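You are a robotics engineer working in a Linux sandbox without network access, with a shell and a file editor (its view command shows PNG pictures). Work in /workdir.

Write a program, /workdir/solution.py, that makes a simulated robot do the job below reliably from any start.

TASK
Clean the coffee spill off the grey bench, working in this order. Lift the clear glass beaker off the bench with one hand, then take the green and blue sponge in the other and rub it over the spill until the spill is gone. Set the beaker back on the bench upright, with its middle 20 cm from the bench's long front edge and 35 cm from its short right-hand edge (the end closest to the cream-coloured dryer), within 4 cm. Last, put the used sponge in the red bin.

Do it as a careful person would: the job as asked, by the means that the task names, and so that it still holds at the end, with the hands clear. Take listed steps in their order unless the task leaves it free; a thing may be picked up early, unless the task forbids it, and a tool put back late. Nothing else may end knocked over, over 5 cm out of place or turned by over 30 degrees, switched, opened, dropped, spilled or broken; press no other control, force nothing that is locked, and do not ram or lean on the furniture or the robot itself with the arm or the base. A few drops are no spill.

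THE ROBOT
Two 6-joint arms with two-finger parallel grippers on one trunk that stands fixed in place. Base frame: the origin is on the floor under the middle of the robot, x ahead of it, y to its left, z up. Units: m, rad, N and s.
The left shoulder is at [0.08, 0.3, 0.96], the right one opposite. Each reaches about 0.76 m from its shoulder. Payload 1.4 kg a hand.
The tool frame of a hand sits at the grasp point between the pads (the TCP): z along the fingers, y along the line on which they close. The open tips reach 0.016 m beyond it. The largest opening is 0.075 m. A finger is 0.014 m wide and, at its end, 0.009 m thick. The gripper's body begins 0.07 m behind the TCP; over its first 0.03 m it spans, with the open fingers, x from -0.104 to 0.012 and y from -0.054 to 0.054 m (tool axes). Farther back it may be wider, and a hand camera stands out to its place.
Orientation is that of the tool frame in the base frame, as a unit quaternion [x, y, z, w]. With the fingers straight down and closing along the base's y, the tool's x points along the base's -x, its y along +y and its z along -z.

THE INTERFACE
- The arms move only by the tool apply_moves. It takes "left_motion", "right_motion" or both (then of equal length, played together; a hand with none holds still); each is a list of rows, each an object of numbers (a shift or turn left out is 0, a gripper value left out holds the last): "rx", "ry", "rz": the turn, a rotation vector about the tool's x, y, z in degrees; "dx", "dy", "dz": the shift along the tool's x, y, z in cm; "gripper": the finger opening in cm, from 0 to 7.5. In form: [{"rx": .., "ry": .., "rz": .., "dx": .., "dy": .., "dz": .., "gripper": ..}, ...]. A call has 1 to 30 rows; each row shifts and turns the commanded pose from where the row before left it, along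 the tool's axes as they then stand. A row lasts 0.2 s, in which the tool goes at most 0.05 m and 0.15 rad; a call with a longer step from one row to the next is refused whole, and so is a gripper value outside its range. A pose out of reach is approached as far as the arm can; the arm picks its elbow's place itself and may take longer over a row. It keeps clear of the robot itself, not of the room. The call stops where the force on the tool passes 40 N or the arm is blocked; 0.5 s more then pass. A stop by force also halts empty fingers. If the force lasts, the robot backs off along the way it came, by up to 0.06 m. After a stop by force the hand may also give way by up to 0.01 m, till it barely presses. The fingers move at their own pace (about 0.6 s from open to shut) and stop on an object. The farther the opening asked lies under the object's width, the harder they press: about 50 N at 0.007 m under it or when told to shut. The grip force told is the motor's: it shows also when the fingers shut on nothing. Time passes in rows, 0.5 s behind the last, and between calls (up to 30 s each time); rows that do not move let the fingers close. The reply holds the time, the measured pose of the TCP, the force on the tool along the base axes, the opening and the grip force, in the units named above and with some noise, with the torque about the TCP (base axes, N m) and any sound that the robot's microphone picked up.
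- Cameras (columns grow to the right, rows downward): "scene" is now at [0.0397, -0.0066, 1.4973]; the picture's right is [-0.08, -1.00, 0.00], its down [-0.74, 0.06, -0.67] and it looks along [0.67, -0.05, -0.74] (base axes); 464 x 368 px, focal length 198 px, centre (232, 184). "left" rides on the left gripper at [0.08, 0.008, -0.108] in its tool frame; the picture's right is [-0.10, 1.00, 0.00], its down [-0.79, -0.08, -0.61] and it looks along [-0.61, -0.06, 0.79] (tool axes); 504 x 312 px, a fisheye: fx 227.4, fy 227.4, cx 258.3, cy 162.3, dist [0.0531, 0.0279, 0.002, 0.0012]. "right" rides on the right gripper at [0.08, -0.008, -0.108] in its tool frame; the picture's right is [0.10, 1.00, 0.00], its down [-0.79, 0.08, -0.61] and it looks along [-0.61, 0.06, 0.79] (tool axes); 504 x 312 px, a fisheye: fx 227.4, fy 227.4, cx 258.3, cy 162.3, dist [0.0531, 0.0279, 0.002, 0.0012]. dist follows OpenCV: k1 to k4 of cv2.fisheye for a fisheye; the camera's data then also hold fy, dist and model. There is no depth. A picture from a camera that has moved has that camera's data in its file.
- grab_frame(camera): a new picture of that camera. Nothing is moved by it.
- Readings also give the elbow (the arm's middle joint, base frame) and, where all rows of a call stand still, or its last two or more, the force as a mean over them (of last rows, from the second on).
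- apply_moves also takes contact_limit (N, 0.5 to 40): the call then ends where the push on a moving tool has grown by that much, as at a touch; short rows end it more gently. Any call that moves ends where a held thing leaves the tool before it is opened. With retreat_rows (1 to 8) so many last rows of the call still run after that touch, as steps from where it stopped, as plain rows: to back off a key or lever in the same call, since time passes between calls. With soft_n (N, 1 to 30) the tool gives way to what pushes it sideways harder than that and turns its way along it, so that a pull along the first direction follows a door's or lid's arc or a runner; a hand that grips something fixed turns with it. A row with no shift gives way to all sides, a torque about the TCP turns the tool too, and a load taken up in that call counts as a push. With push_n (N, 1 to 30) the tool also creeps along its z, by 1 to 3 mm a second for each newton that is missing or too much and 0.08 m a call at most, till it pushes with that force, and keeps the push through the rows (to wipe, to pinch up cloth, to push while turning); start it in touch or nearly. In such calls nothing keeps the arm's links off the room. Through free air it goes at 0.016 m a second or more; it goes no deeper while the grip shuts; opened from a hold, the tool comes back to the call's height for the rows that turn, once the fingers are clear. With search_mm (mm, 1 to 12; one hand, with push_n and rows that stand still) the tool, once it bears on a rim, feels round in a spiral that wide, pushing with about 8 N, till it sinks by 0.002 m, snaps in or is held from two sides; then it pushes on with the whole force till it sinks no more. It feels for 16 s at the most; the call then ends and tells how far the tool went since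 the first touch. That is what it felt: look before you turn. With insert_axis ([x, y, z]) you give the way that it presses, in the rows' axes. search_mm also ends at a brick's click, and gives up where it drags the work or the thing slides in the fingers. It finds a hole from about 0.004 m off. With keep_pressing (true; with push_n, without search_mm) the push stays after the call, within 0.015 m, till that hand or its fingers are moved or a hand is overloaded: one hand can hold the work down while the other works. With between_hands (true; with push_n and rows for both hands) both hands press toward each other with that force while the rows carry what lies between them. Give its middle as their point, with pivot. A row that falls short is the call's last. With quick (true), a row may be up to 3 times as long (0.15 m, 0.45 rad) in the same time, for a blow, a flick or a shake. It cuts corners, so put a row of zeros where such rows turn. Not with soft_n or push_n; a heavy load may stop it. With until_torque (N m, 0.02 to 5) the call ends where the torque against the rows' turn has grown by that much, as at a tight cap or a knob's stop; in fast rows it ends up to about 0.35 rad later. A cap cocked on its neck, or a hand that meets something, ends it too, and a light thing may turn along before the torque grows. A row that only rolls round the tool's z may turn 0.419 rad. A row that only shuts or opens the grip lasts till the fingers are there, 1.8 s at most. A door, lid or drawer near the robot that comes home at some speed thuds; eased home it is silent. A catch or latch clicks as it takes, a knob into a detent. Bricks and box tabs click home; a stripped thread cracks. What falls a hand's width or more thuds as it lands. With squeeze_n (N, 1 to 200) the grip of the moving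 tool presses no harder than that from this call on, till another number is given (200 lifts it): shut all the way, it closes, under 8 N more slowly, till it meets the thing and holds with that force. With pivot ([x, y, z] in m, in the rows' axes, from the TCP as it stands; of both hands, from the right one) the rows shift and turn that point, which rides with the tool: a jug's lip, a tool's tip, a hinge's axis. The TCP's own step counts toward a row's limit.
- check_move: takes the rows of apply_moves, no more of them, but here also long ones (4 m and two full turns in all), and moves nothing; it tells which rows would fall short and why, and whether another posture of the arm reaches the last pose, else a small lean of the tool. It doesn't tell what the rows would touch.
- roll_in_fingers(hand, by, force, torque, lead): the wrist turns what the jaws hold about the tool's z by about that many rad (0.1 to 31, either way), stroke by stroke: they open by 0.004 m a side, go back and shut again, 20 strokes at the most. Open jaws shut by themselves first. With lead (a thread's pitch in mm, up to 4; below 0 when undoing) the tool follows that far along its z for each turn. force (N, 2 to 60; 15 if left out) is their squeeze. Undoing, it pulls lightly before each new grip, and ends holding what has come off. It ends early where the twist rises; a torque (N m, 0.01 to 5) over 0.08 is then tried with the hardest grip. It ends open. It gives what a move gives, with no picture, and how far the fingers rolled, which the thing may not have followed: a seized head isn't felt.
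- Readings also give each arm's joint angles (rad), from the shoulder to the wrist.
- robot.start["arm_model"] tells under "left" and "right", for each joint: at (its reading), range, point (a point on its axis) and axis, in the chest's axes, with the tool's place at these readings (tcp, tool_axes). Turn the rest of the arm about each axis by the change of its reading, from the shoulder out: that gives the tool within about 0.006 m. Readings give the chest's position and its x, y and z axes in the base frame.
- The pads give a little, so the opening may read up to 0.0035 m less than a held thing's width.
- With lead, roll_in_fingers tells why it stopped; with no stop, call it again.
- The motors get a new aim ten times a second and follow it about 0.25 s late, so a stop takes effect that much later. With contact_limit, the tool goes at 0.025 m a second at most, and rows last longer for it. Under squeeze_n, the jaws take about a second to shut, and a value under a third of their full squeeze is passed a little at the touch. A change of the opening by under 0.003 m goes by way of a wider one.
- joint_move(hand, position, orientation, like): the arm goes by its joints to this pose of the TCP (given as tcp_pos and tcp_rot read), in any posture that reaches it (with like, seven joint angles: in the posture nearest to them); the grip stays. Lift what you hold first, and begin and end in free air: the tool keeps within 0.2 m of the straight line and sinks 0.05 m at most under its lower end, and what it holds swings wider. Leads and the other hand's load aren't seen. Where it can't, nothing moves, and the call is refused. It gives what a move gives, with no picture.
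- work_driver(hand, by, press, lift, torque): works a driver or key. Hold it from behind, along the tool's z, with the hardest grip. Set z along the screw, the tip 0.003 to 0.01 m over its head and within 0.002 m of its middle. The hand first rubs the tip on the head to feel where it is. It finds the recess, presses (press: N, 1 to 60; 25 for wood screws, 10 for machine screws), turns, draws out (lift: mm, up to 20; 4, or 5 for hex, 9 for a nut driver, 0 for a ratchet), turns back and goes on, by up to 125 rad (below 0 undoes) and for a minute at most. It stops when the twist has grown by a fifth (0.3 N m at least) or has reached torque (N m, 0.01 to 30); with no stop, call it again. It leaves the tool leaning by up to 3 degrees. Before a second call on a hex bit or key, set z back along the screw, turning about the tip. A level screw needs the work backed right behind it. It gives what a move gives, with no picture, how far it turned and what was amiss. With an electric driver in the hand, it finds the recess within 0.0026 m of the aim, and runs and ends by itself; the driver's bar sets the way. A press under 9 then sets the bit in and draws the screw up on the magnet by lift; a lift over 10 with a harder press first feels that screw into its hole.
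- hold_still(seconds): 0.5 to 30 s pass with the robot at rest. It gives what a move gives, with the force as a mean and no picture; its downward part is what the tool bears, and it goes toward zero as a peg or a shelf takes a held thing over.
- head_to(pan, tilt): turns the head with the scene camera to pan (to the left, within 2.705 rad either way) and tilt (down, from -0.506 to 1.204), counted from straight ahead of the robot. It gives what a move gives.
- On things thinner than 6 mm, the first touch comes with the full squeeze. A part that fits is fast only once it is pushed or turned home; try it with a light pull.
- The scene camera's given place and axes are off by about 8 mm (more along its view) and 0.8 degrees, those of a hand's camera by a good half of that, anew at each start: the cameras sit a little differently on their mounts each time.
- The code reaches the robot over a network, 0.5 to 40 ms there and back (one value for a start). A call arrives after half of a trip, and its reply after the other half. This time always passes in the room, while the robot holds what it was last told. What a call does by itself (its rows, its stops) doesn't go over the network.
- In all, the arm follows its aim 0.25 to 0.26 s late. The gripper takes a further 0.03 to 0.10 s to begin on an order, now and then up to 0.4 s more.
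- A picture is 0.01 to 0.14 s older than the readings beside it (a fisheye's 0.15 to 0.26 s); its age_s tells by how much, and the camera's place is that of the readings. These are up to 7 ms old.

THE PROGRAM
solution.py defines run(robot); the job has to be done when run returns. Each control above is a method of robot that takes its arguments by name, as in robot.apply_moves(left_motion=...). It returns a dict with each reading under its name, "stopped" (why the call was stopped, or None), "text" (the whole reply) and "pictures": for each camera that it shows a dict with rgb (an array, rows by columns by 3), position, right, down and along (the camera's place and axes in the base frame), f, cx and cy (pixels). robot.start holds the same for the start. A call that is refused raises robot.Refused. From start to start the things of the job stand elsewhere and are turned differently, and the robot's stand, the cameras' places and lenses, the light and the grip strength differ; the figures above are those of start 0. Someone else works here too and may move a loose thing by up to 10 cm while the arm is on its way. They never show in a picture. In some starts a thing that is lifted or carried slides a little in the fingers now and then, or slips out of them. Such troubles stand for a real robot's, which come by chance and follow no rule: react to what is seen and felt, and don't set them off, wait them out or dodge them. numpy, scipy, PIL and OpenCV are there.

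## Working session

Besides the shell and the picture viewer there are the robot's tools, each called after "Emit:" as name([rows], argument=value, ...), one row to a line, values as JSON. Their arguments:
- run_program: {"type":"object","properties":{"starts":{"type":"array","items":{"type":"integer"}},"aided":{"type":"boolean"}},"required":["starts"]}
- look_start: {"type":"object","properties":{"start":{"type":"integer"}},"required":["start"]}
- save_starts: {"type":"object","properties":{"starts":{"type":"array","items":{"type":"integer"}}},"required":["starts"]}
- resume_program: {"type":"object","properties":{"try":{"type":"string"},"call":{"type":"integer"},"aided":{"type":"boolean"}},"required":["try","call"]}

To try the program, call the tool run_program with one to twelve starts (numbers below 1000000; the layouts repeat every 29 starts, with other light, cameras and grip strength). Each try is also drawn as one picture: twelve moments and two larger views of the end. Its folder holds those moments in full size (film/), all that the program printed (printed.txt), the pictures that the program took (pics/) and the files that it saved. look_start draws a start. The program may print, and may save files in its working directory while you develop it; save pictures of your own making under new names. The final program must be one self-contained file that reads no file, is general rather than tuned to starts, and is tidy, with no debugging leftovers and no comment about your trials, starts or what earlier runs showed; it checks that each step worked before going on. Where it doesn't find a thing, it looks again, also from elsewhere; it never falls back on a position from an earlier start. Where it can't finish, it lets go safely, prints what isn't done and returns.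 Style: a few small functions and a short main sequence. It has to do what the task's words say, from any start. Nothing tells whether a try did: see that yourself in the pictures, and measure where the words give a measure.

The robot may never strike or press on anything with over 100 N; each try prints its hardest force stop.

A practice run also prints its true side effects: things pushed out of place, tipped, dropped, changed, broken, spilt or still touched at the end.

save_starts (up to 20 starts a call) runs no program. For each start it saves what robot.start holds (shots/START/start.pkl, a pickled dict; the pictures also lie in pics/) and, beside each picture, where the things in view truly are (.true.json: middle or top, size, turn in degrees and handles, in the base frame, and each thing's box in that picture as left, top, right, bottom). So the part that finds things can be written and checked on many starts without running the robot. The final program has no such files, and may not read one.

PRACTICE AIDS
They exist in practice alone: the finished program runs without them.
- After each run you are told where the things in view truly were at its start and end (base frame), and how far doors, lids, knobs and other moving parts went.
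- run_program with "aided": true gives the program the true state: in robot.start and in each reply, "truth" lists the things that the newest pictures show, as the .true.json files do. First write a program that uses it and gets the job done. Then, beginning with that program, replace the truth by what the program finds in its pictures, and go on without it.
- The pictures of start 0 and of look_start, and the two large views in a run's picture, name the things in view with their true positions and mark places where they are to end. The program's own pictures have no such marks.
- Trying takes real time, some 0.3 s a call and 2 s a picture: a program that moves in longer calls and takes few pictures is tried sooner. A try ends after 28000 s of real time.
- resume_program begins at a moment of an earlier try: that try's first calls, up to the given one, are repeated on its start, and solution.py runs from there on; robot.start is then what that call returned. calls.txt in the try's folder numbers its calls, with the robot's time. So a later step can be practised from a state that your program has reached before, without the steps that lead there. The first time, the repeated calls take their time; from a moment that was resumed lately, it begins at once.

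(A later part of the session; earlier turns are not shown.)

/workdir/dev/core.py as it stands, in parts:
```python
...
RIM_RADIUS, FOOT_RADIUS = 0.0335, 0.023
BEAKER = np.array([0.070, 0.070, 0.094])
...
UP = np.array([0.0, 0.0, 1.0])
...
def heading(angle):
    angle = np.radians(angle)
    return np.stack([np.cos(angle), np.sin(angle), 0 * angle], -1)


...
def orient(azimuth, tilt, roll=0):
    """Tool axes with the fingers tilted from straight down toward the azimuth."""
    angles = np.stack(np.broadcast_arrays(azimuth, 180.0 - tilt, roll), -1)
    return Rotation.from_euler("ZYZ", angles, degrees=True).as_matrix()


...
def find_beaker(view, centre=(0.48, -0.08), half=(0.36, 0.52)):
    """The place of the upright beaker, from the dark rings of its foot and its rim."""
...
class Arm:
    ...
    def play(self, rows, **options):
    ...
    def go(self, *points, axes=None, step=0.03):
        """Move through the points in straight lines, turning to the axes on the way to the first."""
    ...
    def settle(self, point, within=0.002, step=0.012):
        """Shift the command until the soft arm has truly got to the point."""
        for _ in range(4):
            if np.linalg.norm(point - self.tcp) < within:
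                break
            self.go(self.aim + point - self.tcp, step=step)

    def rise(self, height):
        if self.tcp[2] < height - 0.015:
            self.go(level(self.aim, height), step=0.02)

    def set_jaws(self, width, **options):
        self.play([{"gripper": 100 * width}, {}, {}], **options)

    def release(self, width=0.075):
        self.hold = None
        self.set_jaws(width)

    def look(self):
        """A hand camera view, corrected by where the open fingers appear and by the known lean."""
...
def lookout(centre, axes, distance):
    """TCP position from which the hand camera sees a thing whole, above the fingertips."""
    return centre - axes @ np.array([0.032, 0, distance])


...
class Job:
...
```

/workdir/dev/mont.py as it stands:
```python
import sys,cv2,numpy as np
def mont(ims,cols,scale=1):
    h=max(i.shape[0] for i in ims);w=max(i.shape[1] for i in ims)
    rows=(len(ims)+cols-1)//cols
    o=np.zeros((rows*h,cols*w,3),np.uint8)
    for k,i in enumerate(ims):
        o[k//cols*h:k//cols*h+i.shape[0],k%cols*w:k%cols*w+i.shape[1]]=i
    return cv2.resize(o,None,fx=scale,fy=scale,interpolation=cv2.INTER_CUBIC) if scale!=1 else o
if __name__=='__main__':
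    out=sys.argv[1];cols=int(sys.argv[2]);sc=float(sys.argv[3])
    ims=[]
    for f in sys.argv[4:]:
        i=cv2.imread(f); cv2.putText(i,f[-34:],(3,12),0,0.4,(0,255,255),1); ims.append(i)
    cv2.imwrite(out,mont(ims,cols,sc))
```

```bash
cd /workdir; cut -c1-230 runs/008_start0/printed.txt
```

```text
  1 run>persist>survey head_to {'pan': 0, 'tilt': 0.9}
  2 t  2.7 park>rise>go l n4 tcp [0.3935 0.2991 0.9433] err [-1. -0. -7.] w 0.0751 g 0.0 F [-0.9, 0.5, -2.2] 
  3 t  5.0 survey>park>go l n9 tcp [0.1986 0.5781 0.9806] err [-1. -2.  1.] w 0.0751 g 0.1 F [-1.4, -4.3, -2.3] 
  4 t  6.3 park>rise>go r n4 tcp [ 0.3278 -0.5348  0.9432] err [-0. -0. -7.] w 0.0752 g 0.0 F [-1.9, 1.5, -2.3] 
  5 t  8.7 survey>park>go r n9 tcp [ 0.2005 -0.5797  0.9788] err [ 1.  0. -1.] w 0.0752 g 0.1 F [2.1, -5.5, 2.3] 
  6 survey>search>scene grab_frame {'camera': 'scene'}
        TRUE lab beaker [0.424, -0.315, 0.847] 49.0 0
        TRUE sponge [0.446, 0.238, 0.816] None None
        TRUE reject bin [0.702, 0.21, 0.825] -101.0 0
       find_layout (array([ 0.5781, -0.0362,  0.8   ]), array([0.079 , 0.0948, 0.    ]), array([ 0.5781, -0.0982,  0.8   ]))
       find_bin (array([  0.7065,   0.2197,   0.8   , -10.5038]), array([0., 0., 0.]))
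       find_bottle [ 0.7652 -0.3483  0.8     0.    ]
  7 lift_beaker>search>scene grab_frame {'camera': 'scene'}
       find_beaker [ 0.422 -0.314  0.8    0.   ]
       find_bin (array([  0.7065,   0.2196,   0.8   , -10.5461]), array([-0.,  0.,  0.]))
       find_bottle [ 0.7652 -0.3483  0.8     0.    ]
       plan_pinch [ 0.4291 -0.2813  0.879 ] az -12 tilt 30.0 roll 0
  8 t 13.0 lift_beaker>close_in>go r n13 tcp [ 0.3957 -0.3103  0.9467] err [-5. -1. -3.] w 0.0752 g 0.0 F [-5.3, 0.5, -3.6] 
  9 lift_beaker>close_in>look grab_frame {'camera': 'right'}
       find_beaker [ 0.421 -0.311  0.796  0.   ]
       plan_pinch [ 0.4278 -0.2782  0.875 ] az -12 tilt 30.0 roll 0
 10 t 14.6 wipe>lift_beaker>go r n2 tcp [ 0.4231 -0.2791  0.9177] err [-5. -1. -2.] w 0.0752 g 0.1 F [-4.7, -1.1, -1.7] 
 11 t 16.1 wipe>lift_beaker>set_jaws r n3 tcp [ 0.4245 -0.2792  0.9181] err [-3. -1. -2.] w 0.0402 g 0.0 F [0.9, 0.5, 1.7] 
 12 t 17.5 lift_beaker>settle>go r n4 tcp [ 0.4314 -0.278   0.8801] err [ 0. -1.  3.] w 0.0402 g 0.0 F [0.4, -0.7, 1.9] 
 13 t 18.2 lift_beaker>settle>go r n1 tcp [ 0.4283 -0.278   0.8753] err [ 1. -1.  3.] w 0.0402 g 0.0 F [-2.5, -1.6, 1.5] 
 14 t 20.6 wipe>lift_beaker>set_jaws r n3 tcp [ 0.4286 -0.2785  0.8747] err [ 1. -1.  3.] w 0.0105 g 22.5 F [-1.1, -0.2, -0.3] 
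 15 t 22.8 wipe>lift_beaker>go r n6 tcp [ 0.4248 -0.279   0.9254] err [ -3.  -1. -10.] w 0.0097 g 26.6 F [0.5, -0.3, -3.5] 
 16 t 23.6 lift_beaker>settle>go r n1 tcp [ 0.4265 -0.2779  0.9353] err [-4. -1. -9.] w 0.0097 g 25.9 F [0.9, 0.3, -2.7] 
 17 t 24.9 carry_beaker>carry>go r n4 tcp [ 0.5033 -0.2725  0.9332] err [-5.  2. -2.] w 0.0091 g 22.5 F [-8.3, 0.1, -1.8] 
 18 take_sponge>search>scene grab_frame {'camera': 'scene'}
        TRUE lab beaker [0.511, -0.306, 0.907] 63.0 9
       find_sponge (array([ 0.4441,  0.2461,  0.8   , 32.4611]), array([0., 0., 0.]))
       find_bin (array([  0.7065,   0.2196,   0.8   , -10.5633]), array([0., 0., 0.]))
       find_bottle None
       plan_sponge_grip [0.4256 0.2344 0.827 ] az 32 tilt 34.5 roll 0
 19 t 29.0 take_sponge>close_in>go l n16 tcp [0.4394 0.2413 0.8874] err [ 2. -1.  4.] w 0.0751 g 0.0 F [-0.5, 1.3, 2.4] 
 20 take_sponge>close_in>look grab_frame {'camera': 'left'}
        TRUE lab beaker [0.511, -0.307, 0.908] 63.0 9
       find_sponge (array([ 0.4445,  0.2383,  0.7962, 31.3656]), array([-0.01  ,  0.0786,  0.    ]))
       plan_sponge_grip [0.4258 0.2269 0.8232] az 31 tilt 34.5 roll 0
 21 t 30.5 wipe>take_sponge>go l n2 tcp [0.4275 0.228  0.8585] err [2. 1. 5.] w 0.0751 g 0.0 F [0.5, 0.6, 1.4] 
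 22 t 31.2 take_sponge>settle>go l n1 tcp [0.4259 0.2269 0.8516] err [2. 1. 4.] w 0.0751 g 0.1 F [-0.2, 0.9, 2.5] 
 23 t 32.4 take_sponge>settle>go l n3 tcp [0.4263 0.2262 0.8235] err [2. 0. 4.] w 0.0751 g 0.0 F [0.2, 0.2, 2.6] 
 24 t 33.7 wipe>take_sponge>set_jaws l n3 tcp [0.4267 0.2265 0.8235] err [3. 1. 4.] w 0.0461 g 5.4 F [-0.5, -0.3, 2.4] 
 25 t 35.7 wipe>take_sponge>go l n7 tcp [0.4227 0.2282 0.903 ] err [-3.  1. -7.] w 0.0458 g 4.8 F [-0.5, 1.0, -2.7] 
 26 t 38.6 wipe>view_spill>go l n12 tcp [ 0.5349 -0.0049  0.9071] err [-1.  4.  2.] w 0.0458 g 4.7 F [-1.5, 0.5, -0.4] 
 27 wipe>view_spill>look grab_frame {'camera': 'left'}
        TRUE lab beaker [0.512, -0.307, 0.908] 63.0 10
        TRUE sponge [0.554, -0.021, 0.901] None None
       find_stains 1485 [ 0.5821 -0.0482] [0.084 0.104]
 28 t 40.4 wipe>rub>go l n5 tcp [ 0.5463 -0.0225  0.8459] err [ 1.  0. 10.] w 0.0458 g 4.9 F [5.2, -3.4, 1.7] 
 29 t 45.5 wipe>rub>go l n23 tcp [ 0.5358 -0.0653  0.8244] err [20.  1. 23.] w 0.0461 g 5.3 F [-3.4, 5.3, 2.9] 
 30 t 50.9 wipe>rub>go l n24 tcp [ 0.6151 -0.0168  0.8242] err [  6. -15.  23.] w 0.0461 g 5.1 F [-0.1, -2.0, 3.1] 
 31 t 55.5 wipe>rub>go l n20 tcp [ 0.5995 -0.0412  0.8245] err [18.  5. 23.] w 0.0463 g 5.4 F [-10.5, 9.8, 2.5] 
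 32 t 56.8 wipe>rub>go l n4 tcp [ 0.5848 -0.0438  0.8702] err [ 4.  3. -1.] w 0.0458 g 4.9 F [-3.7, 2.6, 2.4]  left hand out of reach, approached as far as the arm can: row 4 (row 4: the arm is stretched; short by 0.018 m and 0.0 
 33 t 58.1 wipe>view_spill>go l n3 tcp [ 0.5386 -0.0144  0.8734] err [ -2.   6. -32.] w 0.0458 g 4.2 F [-3.0, 3.9, -2.6] 
 34 wipe>view_spill>look grab_frame {'camera': 'left'}
        TRUE lab beaker [0.513, -0.308, 0.909] 63.0 10
        TRUE sponge [0.544, -0.021, 0.844] None None
       find_stains 0  
 35 t 59.8 wipe>rub>go l n5 tcp [ 0.5487 -0.0214  0.8296] err [ 4.  1. -6.] w 0.0463 g 4.7 F [0.9, -0.7, 1.1] 
 36 t 64.7 wipe>rub>go l n22 tcp [ 0.5403 -0.0629  0.8219] err [24.  4. 12.] w 0.0461 g 4.9 F [-1.9, 5.3, 3.5] 
 37 t 70.0 wipe>rub>go l n24 tcp [ 0.6143 -0.0222  0.8214] err [  6. -20.  12.] w 0.0461 g 5.9 F [-13.6, 4.6, 4.3] 
 38 t 74.6 wipe>rub>go l n20 tcp [ 0.6047 -0.0398  0.822 ] err [24.  7. 12.] w 0.0461 g 5.3 F [-5.3, 6.0, 4.7] 
 39 t 75.9 wipe>rub>go l n4 tcp [ 0.5805 -0.0418  0.8398] err [ -1.   5. -40.] w 0.0458 g 4.7 F [1.4, -0.2, -1.3]  left hand out of reach, approached as far as the arm can: row 4 (row 4: the arm is stretched; short by 0.017 m and 
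 40 t 77.1 wipe>view_spill>go l n3 tcp [ 0.5428 -0.0191  0.8703] err [  2.   1. -35.] w 0.0458 g 5.1 F [2.5, -0.9, -0.3] 
 41 wipe>view_spill>look grab_frame {'camera': 'left'}
        TRUE lab beaker [0.513, -0.308, 0.909] 62.0 11
        TRUE sponge [0.532, -0.015, 0.832] None None
       find_stains 0  
 42 t 82.5 rest_sponge>carry>go l n24 tcp [0.495  0.4544 0.8716] err [ -3.   2. -35.] w 0.0458 g 4.4 F [-5.4, -2.1, -0.6] 
 43 t 85.2 carry_beaker>carry>go r n11 tcp [ 0.5673 -0.0836  0.9341] err [-3. -5. -1.] w 0.0075 g 29.7 F [-11.6, -5.5, -3.6] 
 44 t 86.4 persist>set_beaker>go r n3 tcp [ 0.5683 -0.0822  0.8985] err [-2. -3.  4.] w 0.0075 g 29.9 F [2.2, 0.3, 1.7] 
 45 t 87.1 set_beaker>settle>go r n1 tcp [ 0.5674 -0.0804  0.8871] err [-6. -5. -4.] w 0.0075 g 30.0 F [-7.9, -4.6, -1.5] 
 46 t 87.9 set_beaker>settle>go r n1 tcp [ 0.5742 -0.0765  0.898 ] err [-2. -3. -1.] w 0.0075 g 29.8 F [-10.2, -5.0, -3.0] 
 47 t 88.6 set_beaker>settle>go r n1 tcp [ 0.5701 -0.0791  0.8885] err [-3. -3. -7.] w 0.0075 g 30.2 F [8.6, 3.7, 0.7] 
 48 t 89.3 set_beaker>settle>go r n1 tcp [ 0.5686 -0.0789  0.8905] err [ -5.  -3. -11.] w 0.0075 g 30.3 F [-7.6, -4.2, -4.2] 
 49 t 91.1 persist>set_beaker>go r n6 tcp [ 0.5744 -0.0757  0.8812] err [ 1. -0.  8.] w 0.0075 g 30.2 F [7.4, 2.7, 4.7] 
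 50 t 92.4 set_beaker>release>set_jaws r n3 tcp [ 0.5742 -0.0756  0.8811] err [ 1. -0.  8.] w 0.0395 g 0.0 F [-4.1, -1.8, -0.3] 
 51 t 94.2 persist>set_beaker>go r n6 tcp [ 0.5733 -0.0771  0.9612] err [-0. -2.  8.] w 0.0395 g 0.0 F [-6.3, -2.7, -1.2] 
 52 t 95.5 set_beaker>release>set_jaws r n3 tcp [ 0.573  -0.077   0.9607] err [-0. -1.  7.] w 0.0749 g 0.1 F [0.1, 0.0, 0.8] 
 53 t 99.5 set_beaker>park>go r n16 tcp [ 0.2014 -0.5775  0.9772] err [ 1.  2. -3.] w 0.0749 g 0.2 F [-2.3, 5.5, -2.8] 
 54 set_beaker>search>scene grab_frame {'camera': 'scene'}
        TRUE lab beaker [0.597, -0.092, 0.847] 114.0 0
        TRUE sponge [0.518, 0.465, 0.862] None None
       find_beaker [ 0.596 -0.086  0.8    0.   ]
       find_bin (array([  0.7064,   0.2199,   0.8   , -10.2883]), array([-0.,  0.,  0.]))
       find_bottle [ 0.7652 -0.3483  0.8     0.    ]
 55 t100.6 rest_sponge>carry>go l n1 tcp [0.4958 0.4549 0.8719] err [ -3.   3. -34.] w 0.0458 g 5.1 F [-3.3, -1.1, -0.2] 
 56 bin_sponge>search>scene grab_frame {'camera': 'scene'}
       find_bin (array([  0.7066,   0.2196,   0.8   , -10.5459]), array([-0.,  0.,  0.]))
       find_bin (array([  0.7066,   0.2196,   0.8   , -10.5459]), array([-0.,  0.,  0.]))
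       find_bottle [ 0.7653 -0.3483  0.8     0.    ]
       plan_drop [0.6877 0.2099 0.8723] az -8 tilt 45.0 roll -0
 57 t107.2 persist>bin_sponge>go l n13 tcp [0.6851 0.2153 0.8808] err [ -3.   5. -32.] w 0.0458 g 4.3 F [-14.7, 1.2, -1.6] 
 58 t108.1 bin_sponge>settle>go l n2 tcp [0.6888 0.2081 0.9023] err [ -1.   4. -32.] w 0.0458 g 6.0 F [-9.5, 1.7, -1.5] 
 59 persist>bin_sponge>look grab_frame {'camera': 'left'}
        TRUE sponge [0.712, 0.205, 0.898] None None
 60 t109.3 bin_sponge>settle>go l n3 tcp [0.6877 0.2092 0.8794] err [ -1.   3. -24.] w 0.0458 g 4.6 F [2.4, -0.5, 1.6] 
 61 t110.1 bin_sponge>settle>go l n1 tcp [0.6879 0.2097 0.8707] err [ -1.   3. -26.] w 0.0458 g 4.8 F [-6.9, 0.9, 1.0] 
 62 t112.2 bin_sponge>release>set_jaws l n3 tcp [0.6857 0.2103 0.8681] err [ -3.   3. -29.] w 0.0749 g 0.1 F [-0.4, -0.3, -0.3] 
 63 t113.4 persist>bin_sponge>go l n3 tcp [0.6859 0.2094 0.9   ] err [ -3.   2. -47.] w 0.0749 g 0.0 F [0.4, 0.3, -2.2] 
 64 t114.1 park>rise>go l n1 tcp [0.6868 0.2093 0.905 ] err [ -2.   2. -45.] w 0.0749 g 0.1 F [1.9, -1.0, -1.2] 
 65 t117.9 bin_sponge>park>go l n16 tcp [0.1984 0.581  0.9438] err [ -2.   1. -36.] w 0.0749 g 0.1 F [-0.9, -4.1, -1.2] 
 66 bin_sponge>search>scene grab_frame {'camera': 'scene'}
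        TRUE sponge [0.715, 0.211, 0.82] None None
       find_bin (array([  0.7062,   0.22  ,   0.8   , -10.391 ]), array([-0.,  0.,  0.]))
       find_bin (array([  0.7062,   0.22  ,   0.8   , -10.391 ]), array([-0.,  0.,  0.]))
       find_bottle [ 0.7652 -0.3482  0.8     0.    ]
shift [ 0.004 -0.012  0.     0.   ] mounts [array([ 0.0048,  0.0015, -0.0063]), array([ 0.008 , -0.0008, -0.0039])] lean [-1.608   4.1117  1.0459]
```

View /workdir/runs/008_start0/film.png

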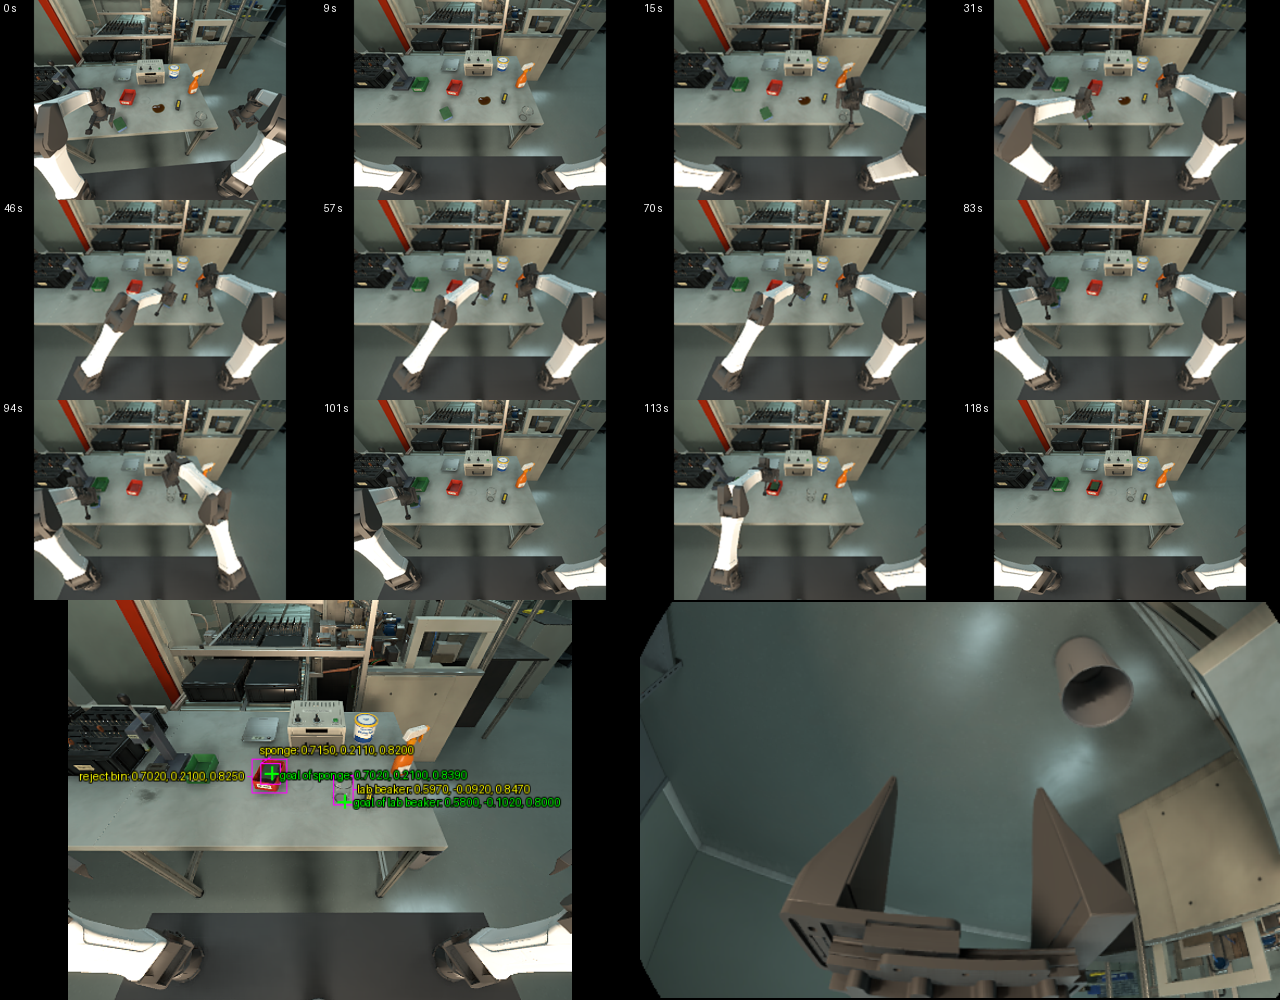

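```bash
cd /workdir; python3 dev/mont.py v/a.png 3 1.25 $(ls runs/008_start0/pics/*{left,right}.png | grep -v 000_)
```

```text
(no output)
```

View /workdir/v/a.png

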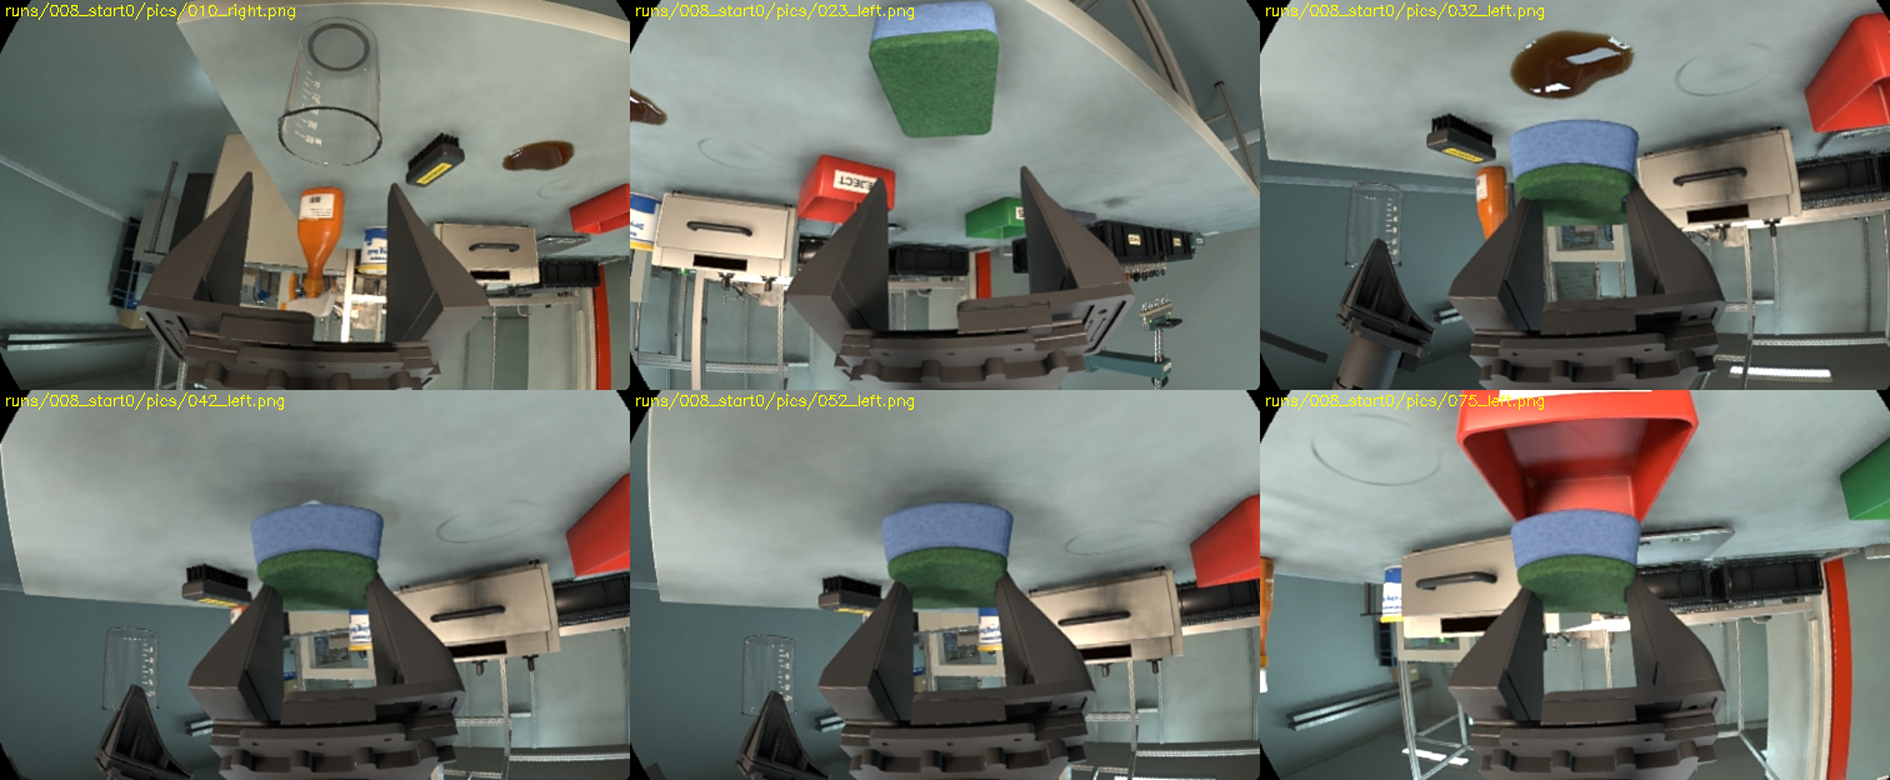

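```bash
cd /workdir; cat > dev/probe1.py <<'E'

def run(robot):
    job = Job(robot); arm = job.right
    arm.rise(.95)
    def tr(w):
        o = robot.grab_frame(camera='right')
        t = [t for t in o['truth'] if t['name'] == 'lab beaker'][0]
        rel = (np.array(t['centre']) - arm.tcp) * 1000
        print('#####', w, 'tilt', t['tilt'], 'yaw', t['yaw'], 'rel', rel.round(), t['foot_top_z'], 'w', arm.width)
        return np.array([*t['centre'][:2], .8, 0])
    b = np.array([.424, -.315, .8, 0])
    for tilt, back, depth, sq, az in [(30, .009, .015, 25, 0), (30, .009, .015, 12, 0), (30, .016, .015, 25, 0), (42, .009, .015, 25, 0), (42, .009, .008, 25, 0), (30, .009, .008, 25, 0)]:
        axes = orient(az, tilt)
        arm.go(lookout(b[:3] + UP * .047, axes, .1), axes=axes)
        b = find_beaker(arm.look(), b, (.12, .12))
        point = b[:3] + UP * (BEAKER[2] - depth) + RIM_RADIUS * axes[:, 1] - back * heading(az)
        arm.go(point + .045 * UP); arm.set_jaws(.04); arm.settle(point, .002)
        print('#####', tilt, back, depth, sq)
        arm.set_jaws(0, squeeze_n=sq)
        arm.go(arm.aim + .04 * UP, step=.012); tr('lifted')
        arm.go(arm.aim + [0, .06, 0], arm.aim, step=.02); arm.play([{}] * 20); tr('later')
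        arm.go(arm.aim - .046 * UP, step=.008); arm.release(.04); arm.go(arm.aim + .07 * UP, step=.02); arm.release()
E
cat dev/core.py dev/probe1.py dev/tail.py > solution.py
```

```text
(no output)
```

Emit:
run_program(starts=[0], aided=true)

```text
start 0: the program crashed; ended at 11 s after 8 calls; force stops 0; side effects: beaker is still touched; beaker was dragged, not carried; picture: runs/009_start0/film.png
truly, at the start (base frame, m): lab beaker middle [0.424, -0.315, 0.847], turned 49.0 degrees; sponge middle [0.446, 0.238, 0.816]; reject bin middle [0.702, 0.21, 0.825], turned -101.0 degrees; pass bin middle [0.74, 0.515, 0.825], turned -90.0 degrees; antistatic brush middle [0.586, -0.2, 0.817], turned -20.0 degrees
truly, at the end (base frame, m): lab beaker middle [0.477, -0.264, 0.847], turned 45.0 degrees; sponge middle [0.446, 0.238, 0.816]; reject bin middle [0.702, 0.21, 0.825], turned -101.0 degrees; antistatic brush middle [0.586, -0.2, 0.817], turned -20.0 degrees; alcohol spray bottle middle [0.75, -0.37, 0.912], turned 110.0 degrees; alcohol spray bottle trigger middle [0.76, -0.399, 0.98], turned to -0.0 degrees (shut 0.0, open 20.0); pass bin middle [0.74, 0.515, 0.825], turned -90.0 degrees
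truly, parts that move: alcohol spray bottle trigger turns from 0 (shut) to 20 (open) degrees: -0 at the start, -0 to -0 on the way, -0 at the end
  1 t  1.5 run>rise>go r n4 tcp [ 0.328  -0.5339  0.9429] err [-0.  1. -7.] w 0.0752 g 0.1 F [-0.7, 0.1, -2.4] 
  2 t  3.6 run>run>go r n8 tcp [ 0.4025 -0.3138  0.9472] err [ 1.  1. -2.] w 0.0752 g 0.1 F [0.9, -0.7, 1.0] 
  3 run>run>look grab_frame {'camera': 'right'}
        TRUE lab beaker [0.424, -0.315, 0.847] 49.0 0
        TRUE sponge [0.446, 0.238, 0.816] None None
        TRUE reject bin [0.702, 0.21, 0.825] -101.0 0
       find_beaker [ 0.423 -0.307  0.796  0.   ]
  4 t  5.3 run>run>go r n2 tcp [ 0.4158 -0.2744  0.9235] err [ 2. -1.  3.] w 0.0752 g 0.0 F [-0.1, -0.4, 2.0] 
  5 t  6.6 run>run>set_jaws r n3 tcp [ 0.4156 -0.2741  0.9227] err [ 2. -1.  3.] w 0.0398 g 0.0 F [-0.1, -0.8, 2.2] 
  6 t  8.0 run>settle>go r n4 tcp [ 0.4389 -0.2703  0.9048] err [27.  3. 33.] w 0.0398 g 0.1 F [-1.2, -0.1, 10.4] 
  7 t  9.3 run>settle>go r n4 tcp [ 0.4467 -0.2705  0.9007] err [59.  6. 58.] w 0.0405 g 0.6 F [0.6, -0.5, 13.7] 
  8 t 11.1 run>settle>go r n4 tcp [ 0.4534 -0.2695  0.9065] err [99. 10. 90.] w 0.0400 g 0.1 F [-1.6, -0.2, -0.2] stopped in row 4 (right hand): the arm was blocked (hand on something outside); the commanded pose is now the measured one
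shift [0. 0. 0. 0.] mounts [array([ 0.0228, -0.0098, -0.0085]), array([ 0.0068, -0.0007, -0.0023])] lean [0. 0. 0.]
Traceback (most recent call last):
  File "solution.py", line 831, in run
    try: _run(p)
         ~~~~^^^
  File "solution.py", line 778, in run
    arm.go(point + .045 * UP); arm.set_jaws(.04); arm.settle(point, .002)
                                                  ~~~~~~~~~~^^^^^^^^^^^^^
  File "solution.py", line 428, in settle
    self.go(self.aim + point - self.tcp, step=step)
    ~~~~~~~^^^^^^^^^^^^^^^^^^^^^^^^^^^^^^^^^^^^^^^^
  File "solution.py", line 421, in go
    self.play(rows)
    ~~~~~~~~~^^^^^^
  File "solution.py", line 406, in play
    raise Trouble(reply["stopped"])
<run_path>.Trouble: stopped in row 4 (right hand): the arm was blocked (hand on something outside); the commanded pose is now the measured one
```

```bash
cd /workdir; ls runs/009_start0/film; cat runs/009_start0/calls.txt | cut -c1-150; python3 - <<'E'
import cv2,glob,sys
sys.path.insert(0,'dev')
from mont import mont
fs=sorted(glob.glob('runs/009_start0/film/*.png'));ims=[]
for f in fs:
    i=cv2.imread(f);h,w=i.shape[:2];c=cv2.resize(i[int(h*.38):int(h*.75),int(w*.52):int(w*.85)],(460,400),interpolation=cv2.INTER_CUBIC);cv2.putText(c,f[-22:],(3,14),0,.5,(0,255,255));ims.append(c)
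cv2.imwrite('v/a.png',mont(ims[:12],4))
E
```

```text
00_0s.png
01_0s.png
02_5s.png
03_5s.png
04_5s.png
05_5s.png
06_11s.png
07_11s.png
08_11s.png
09_11s.png
10_11s.png
11_11s.png
1 1.5 s apply_moves
2 3.6 s apply_moves
3 3.7 s grab_frame
4 5.3 s apply_moves
5 6.6 s apply_moves
6 8.0 s apply_moves
7 9.3 s apply_moves
8 11.1 s apply_moves
```

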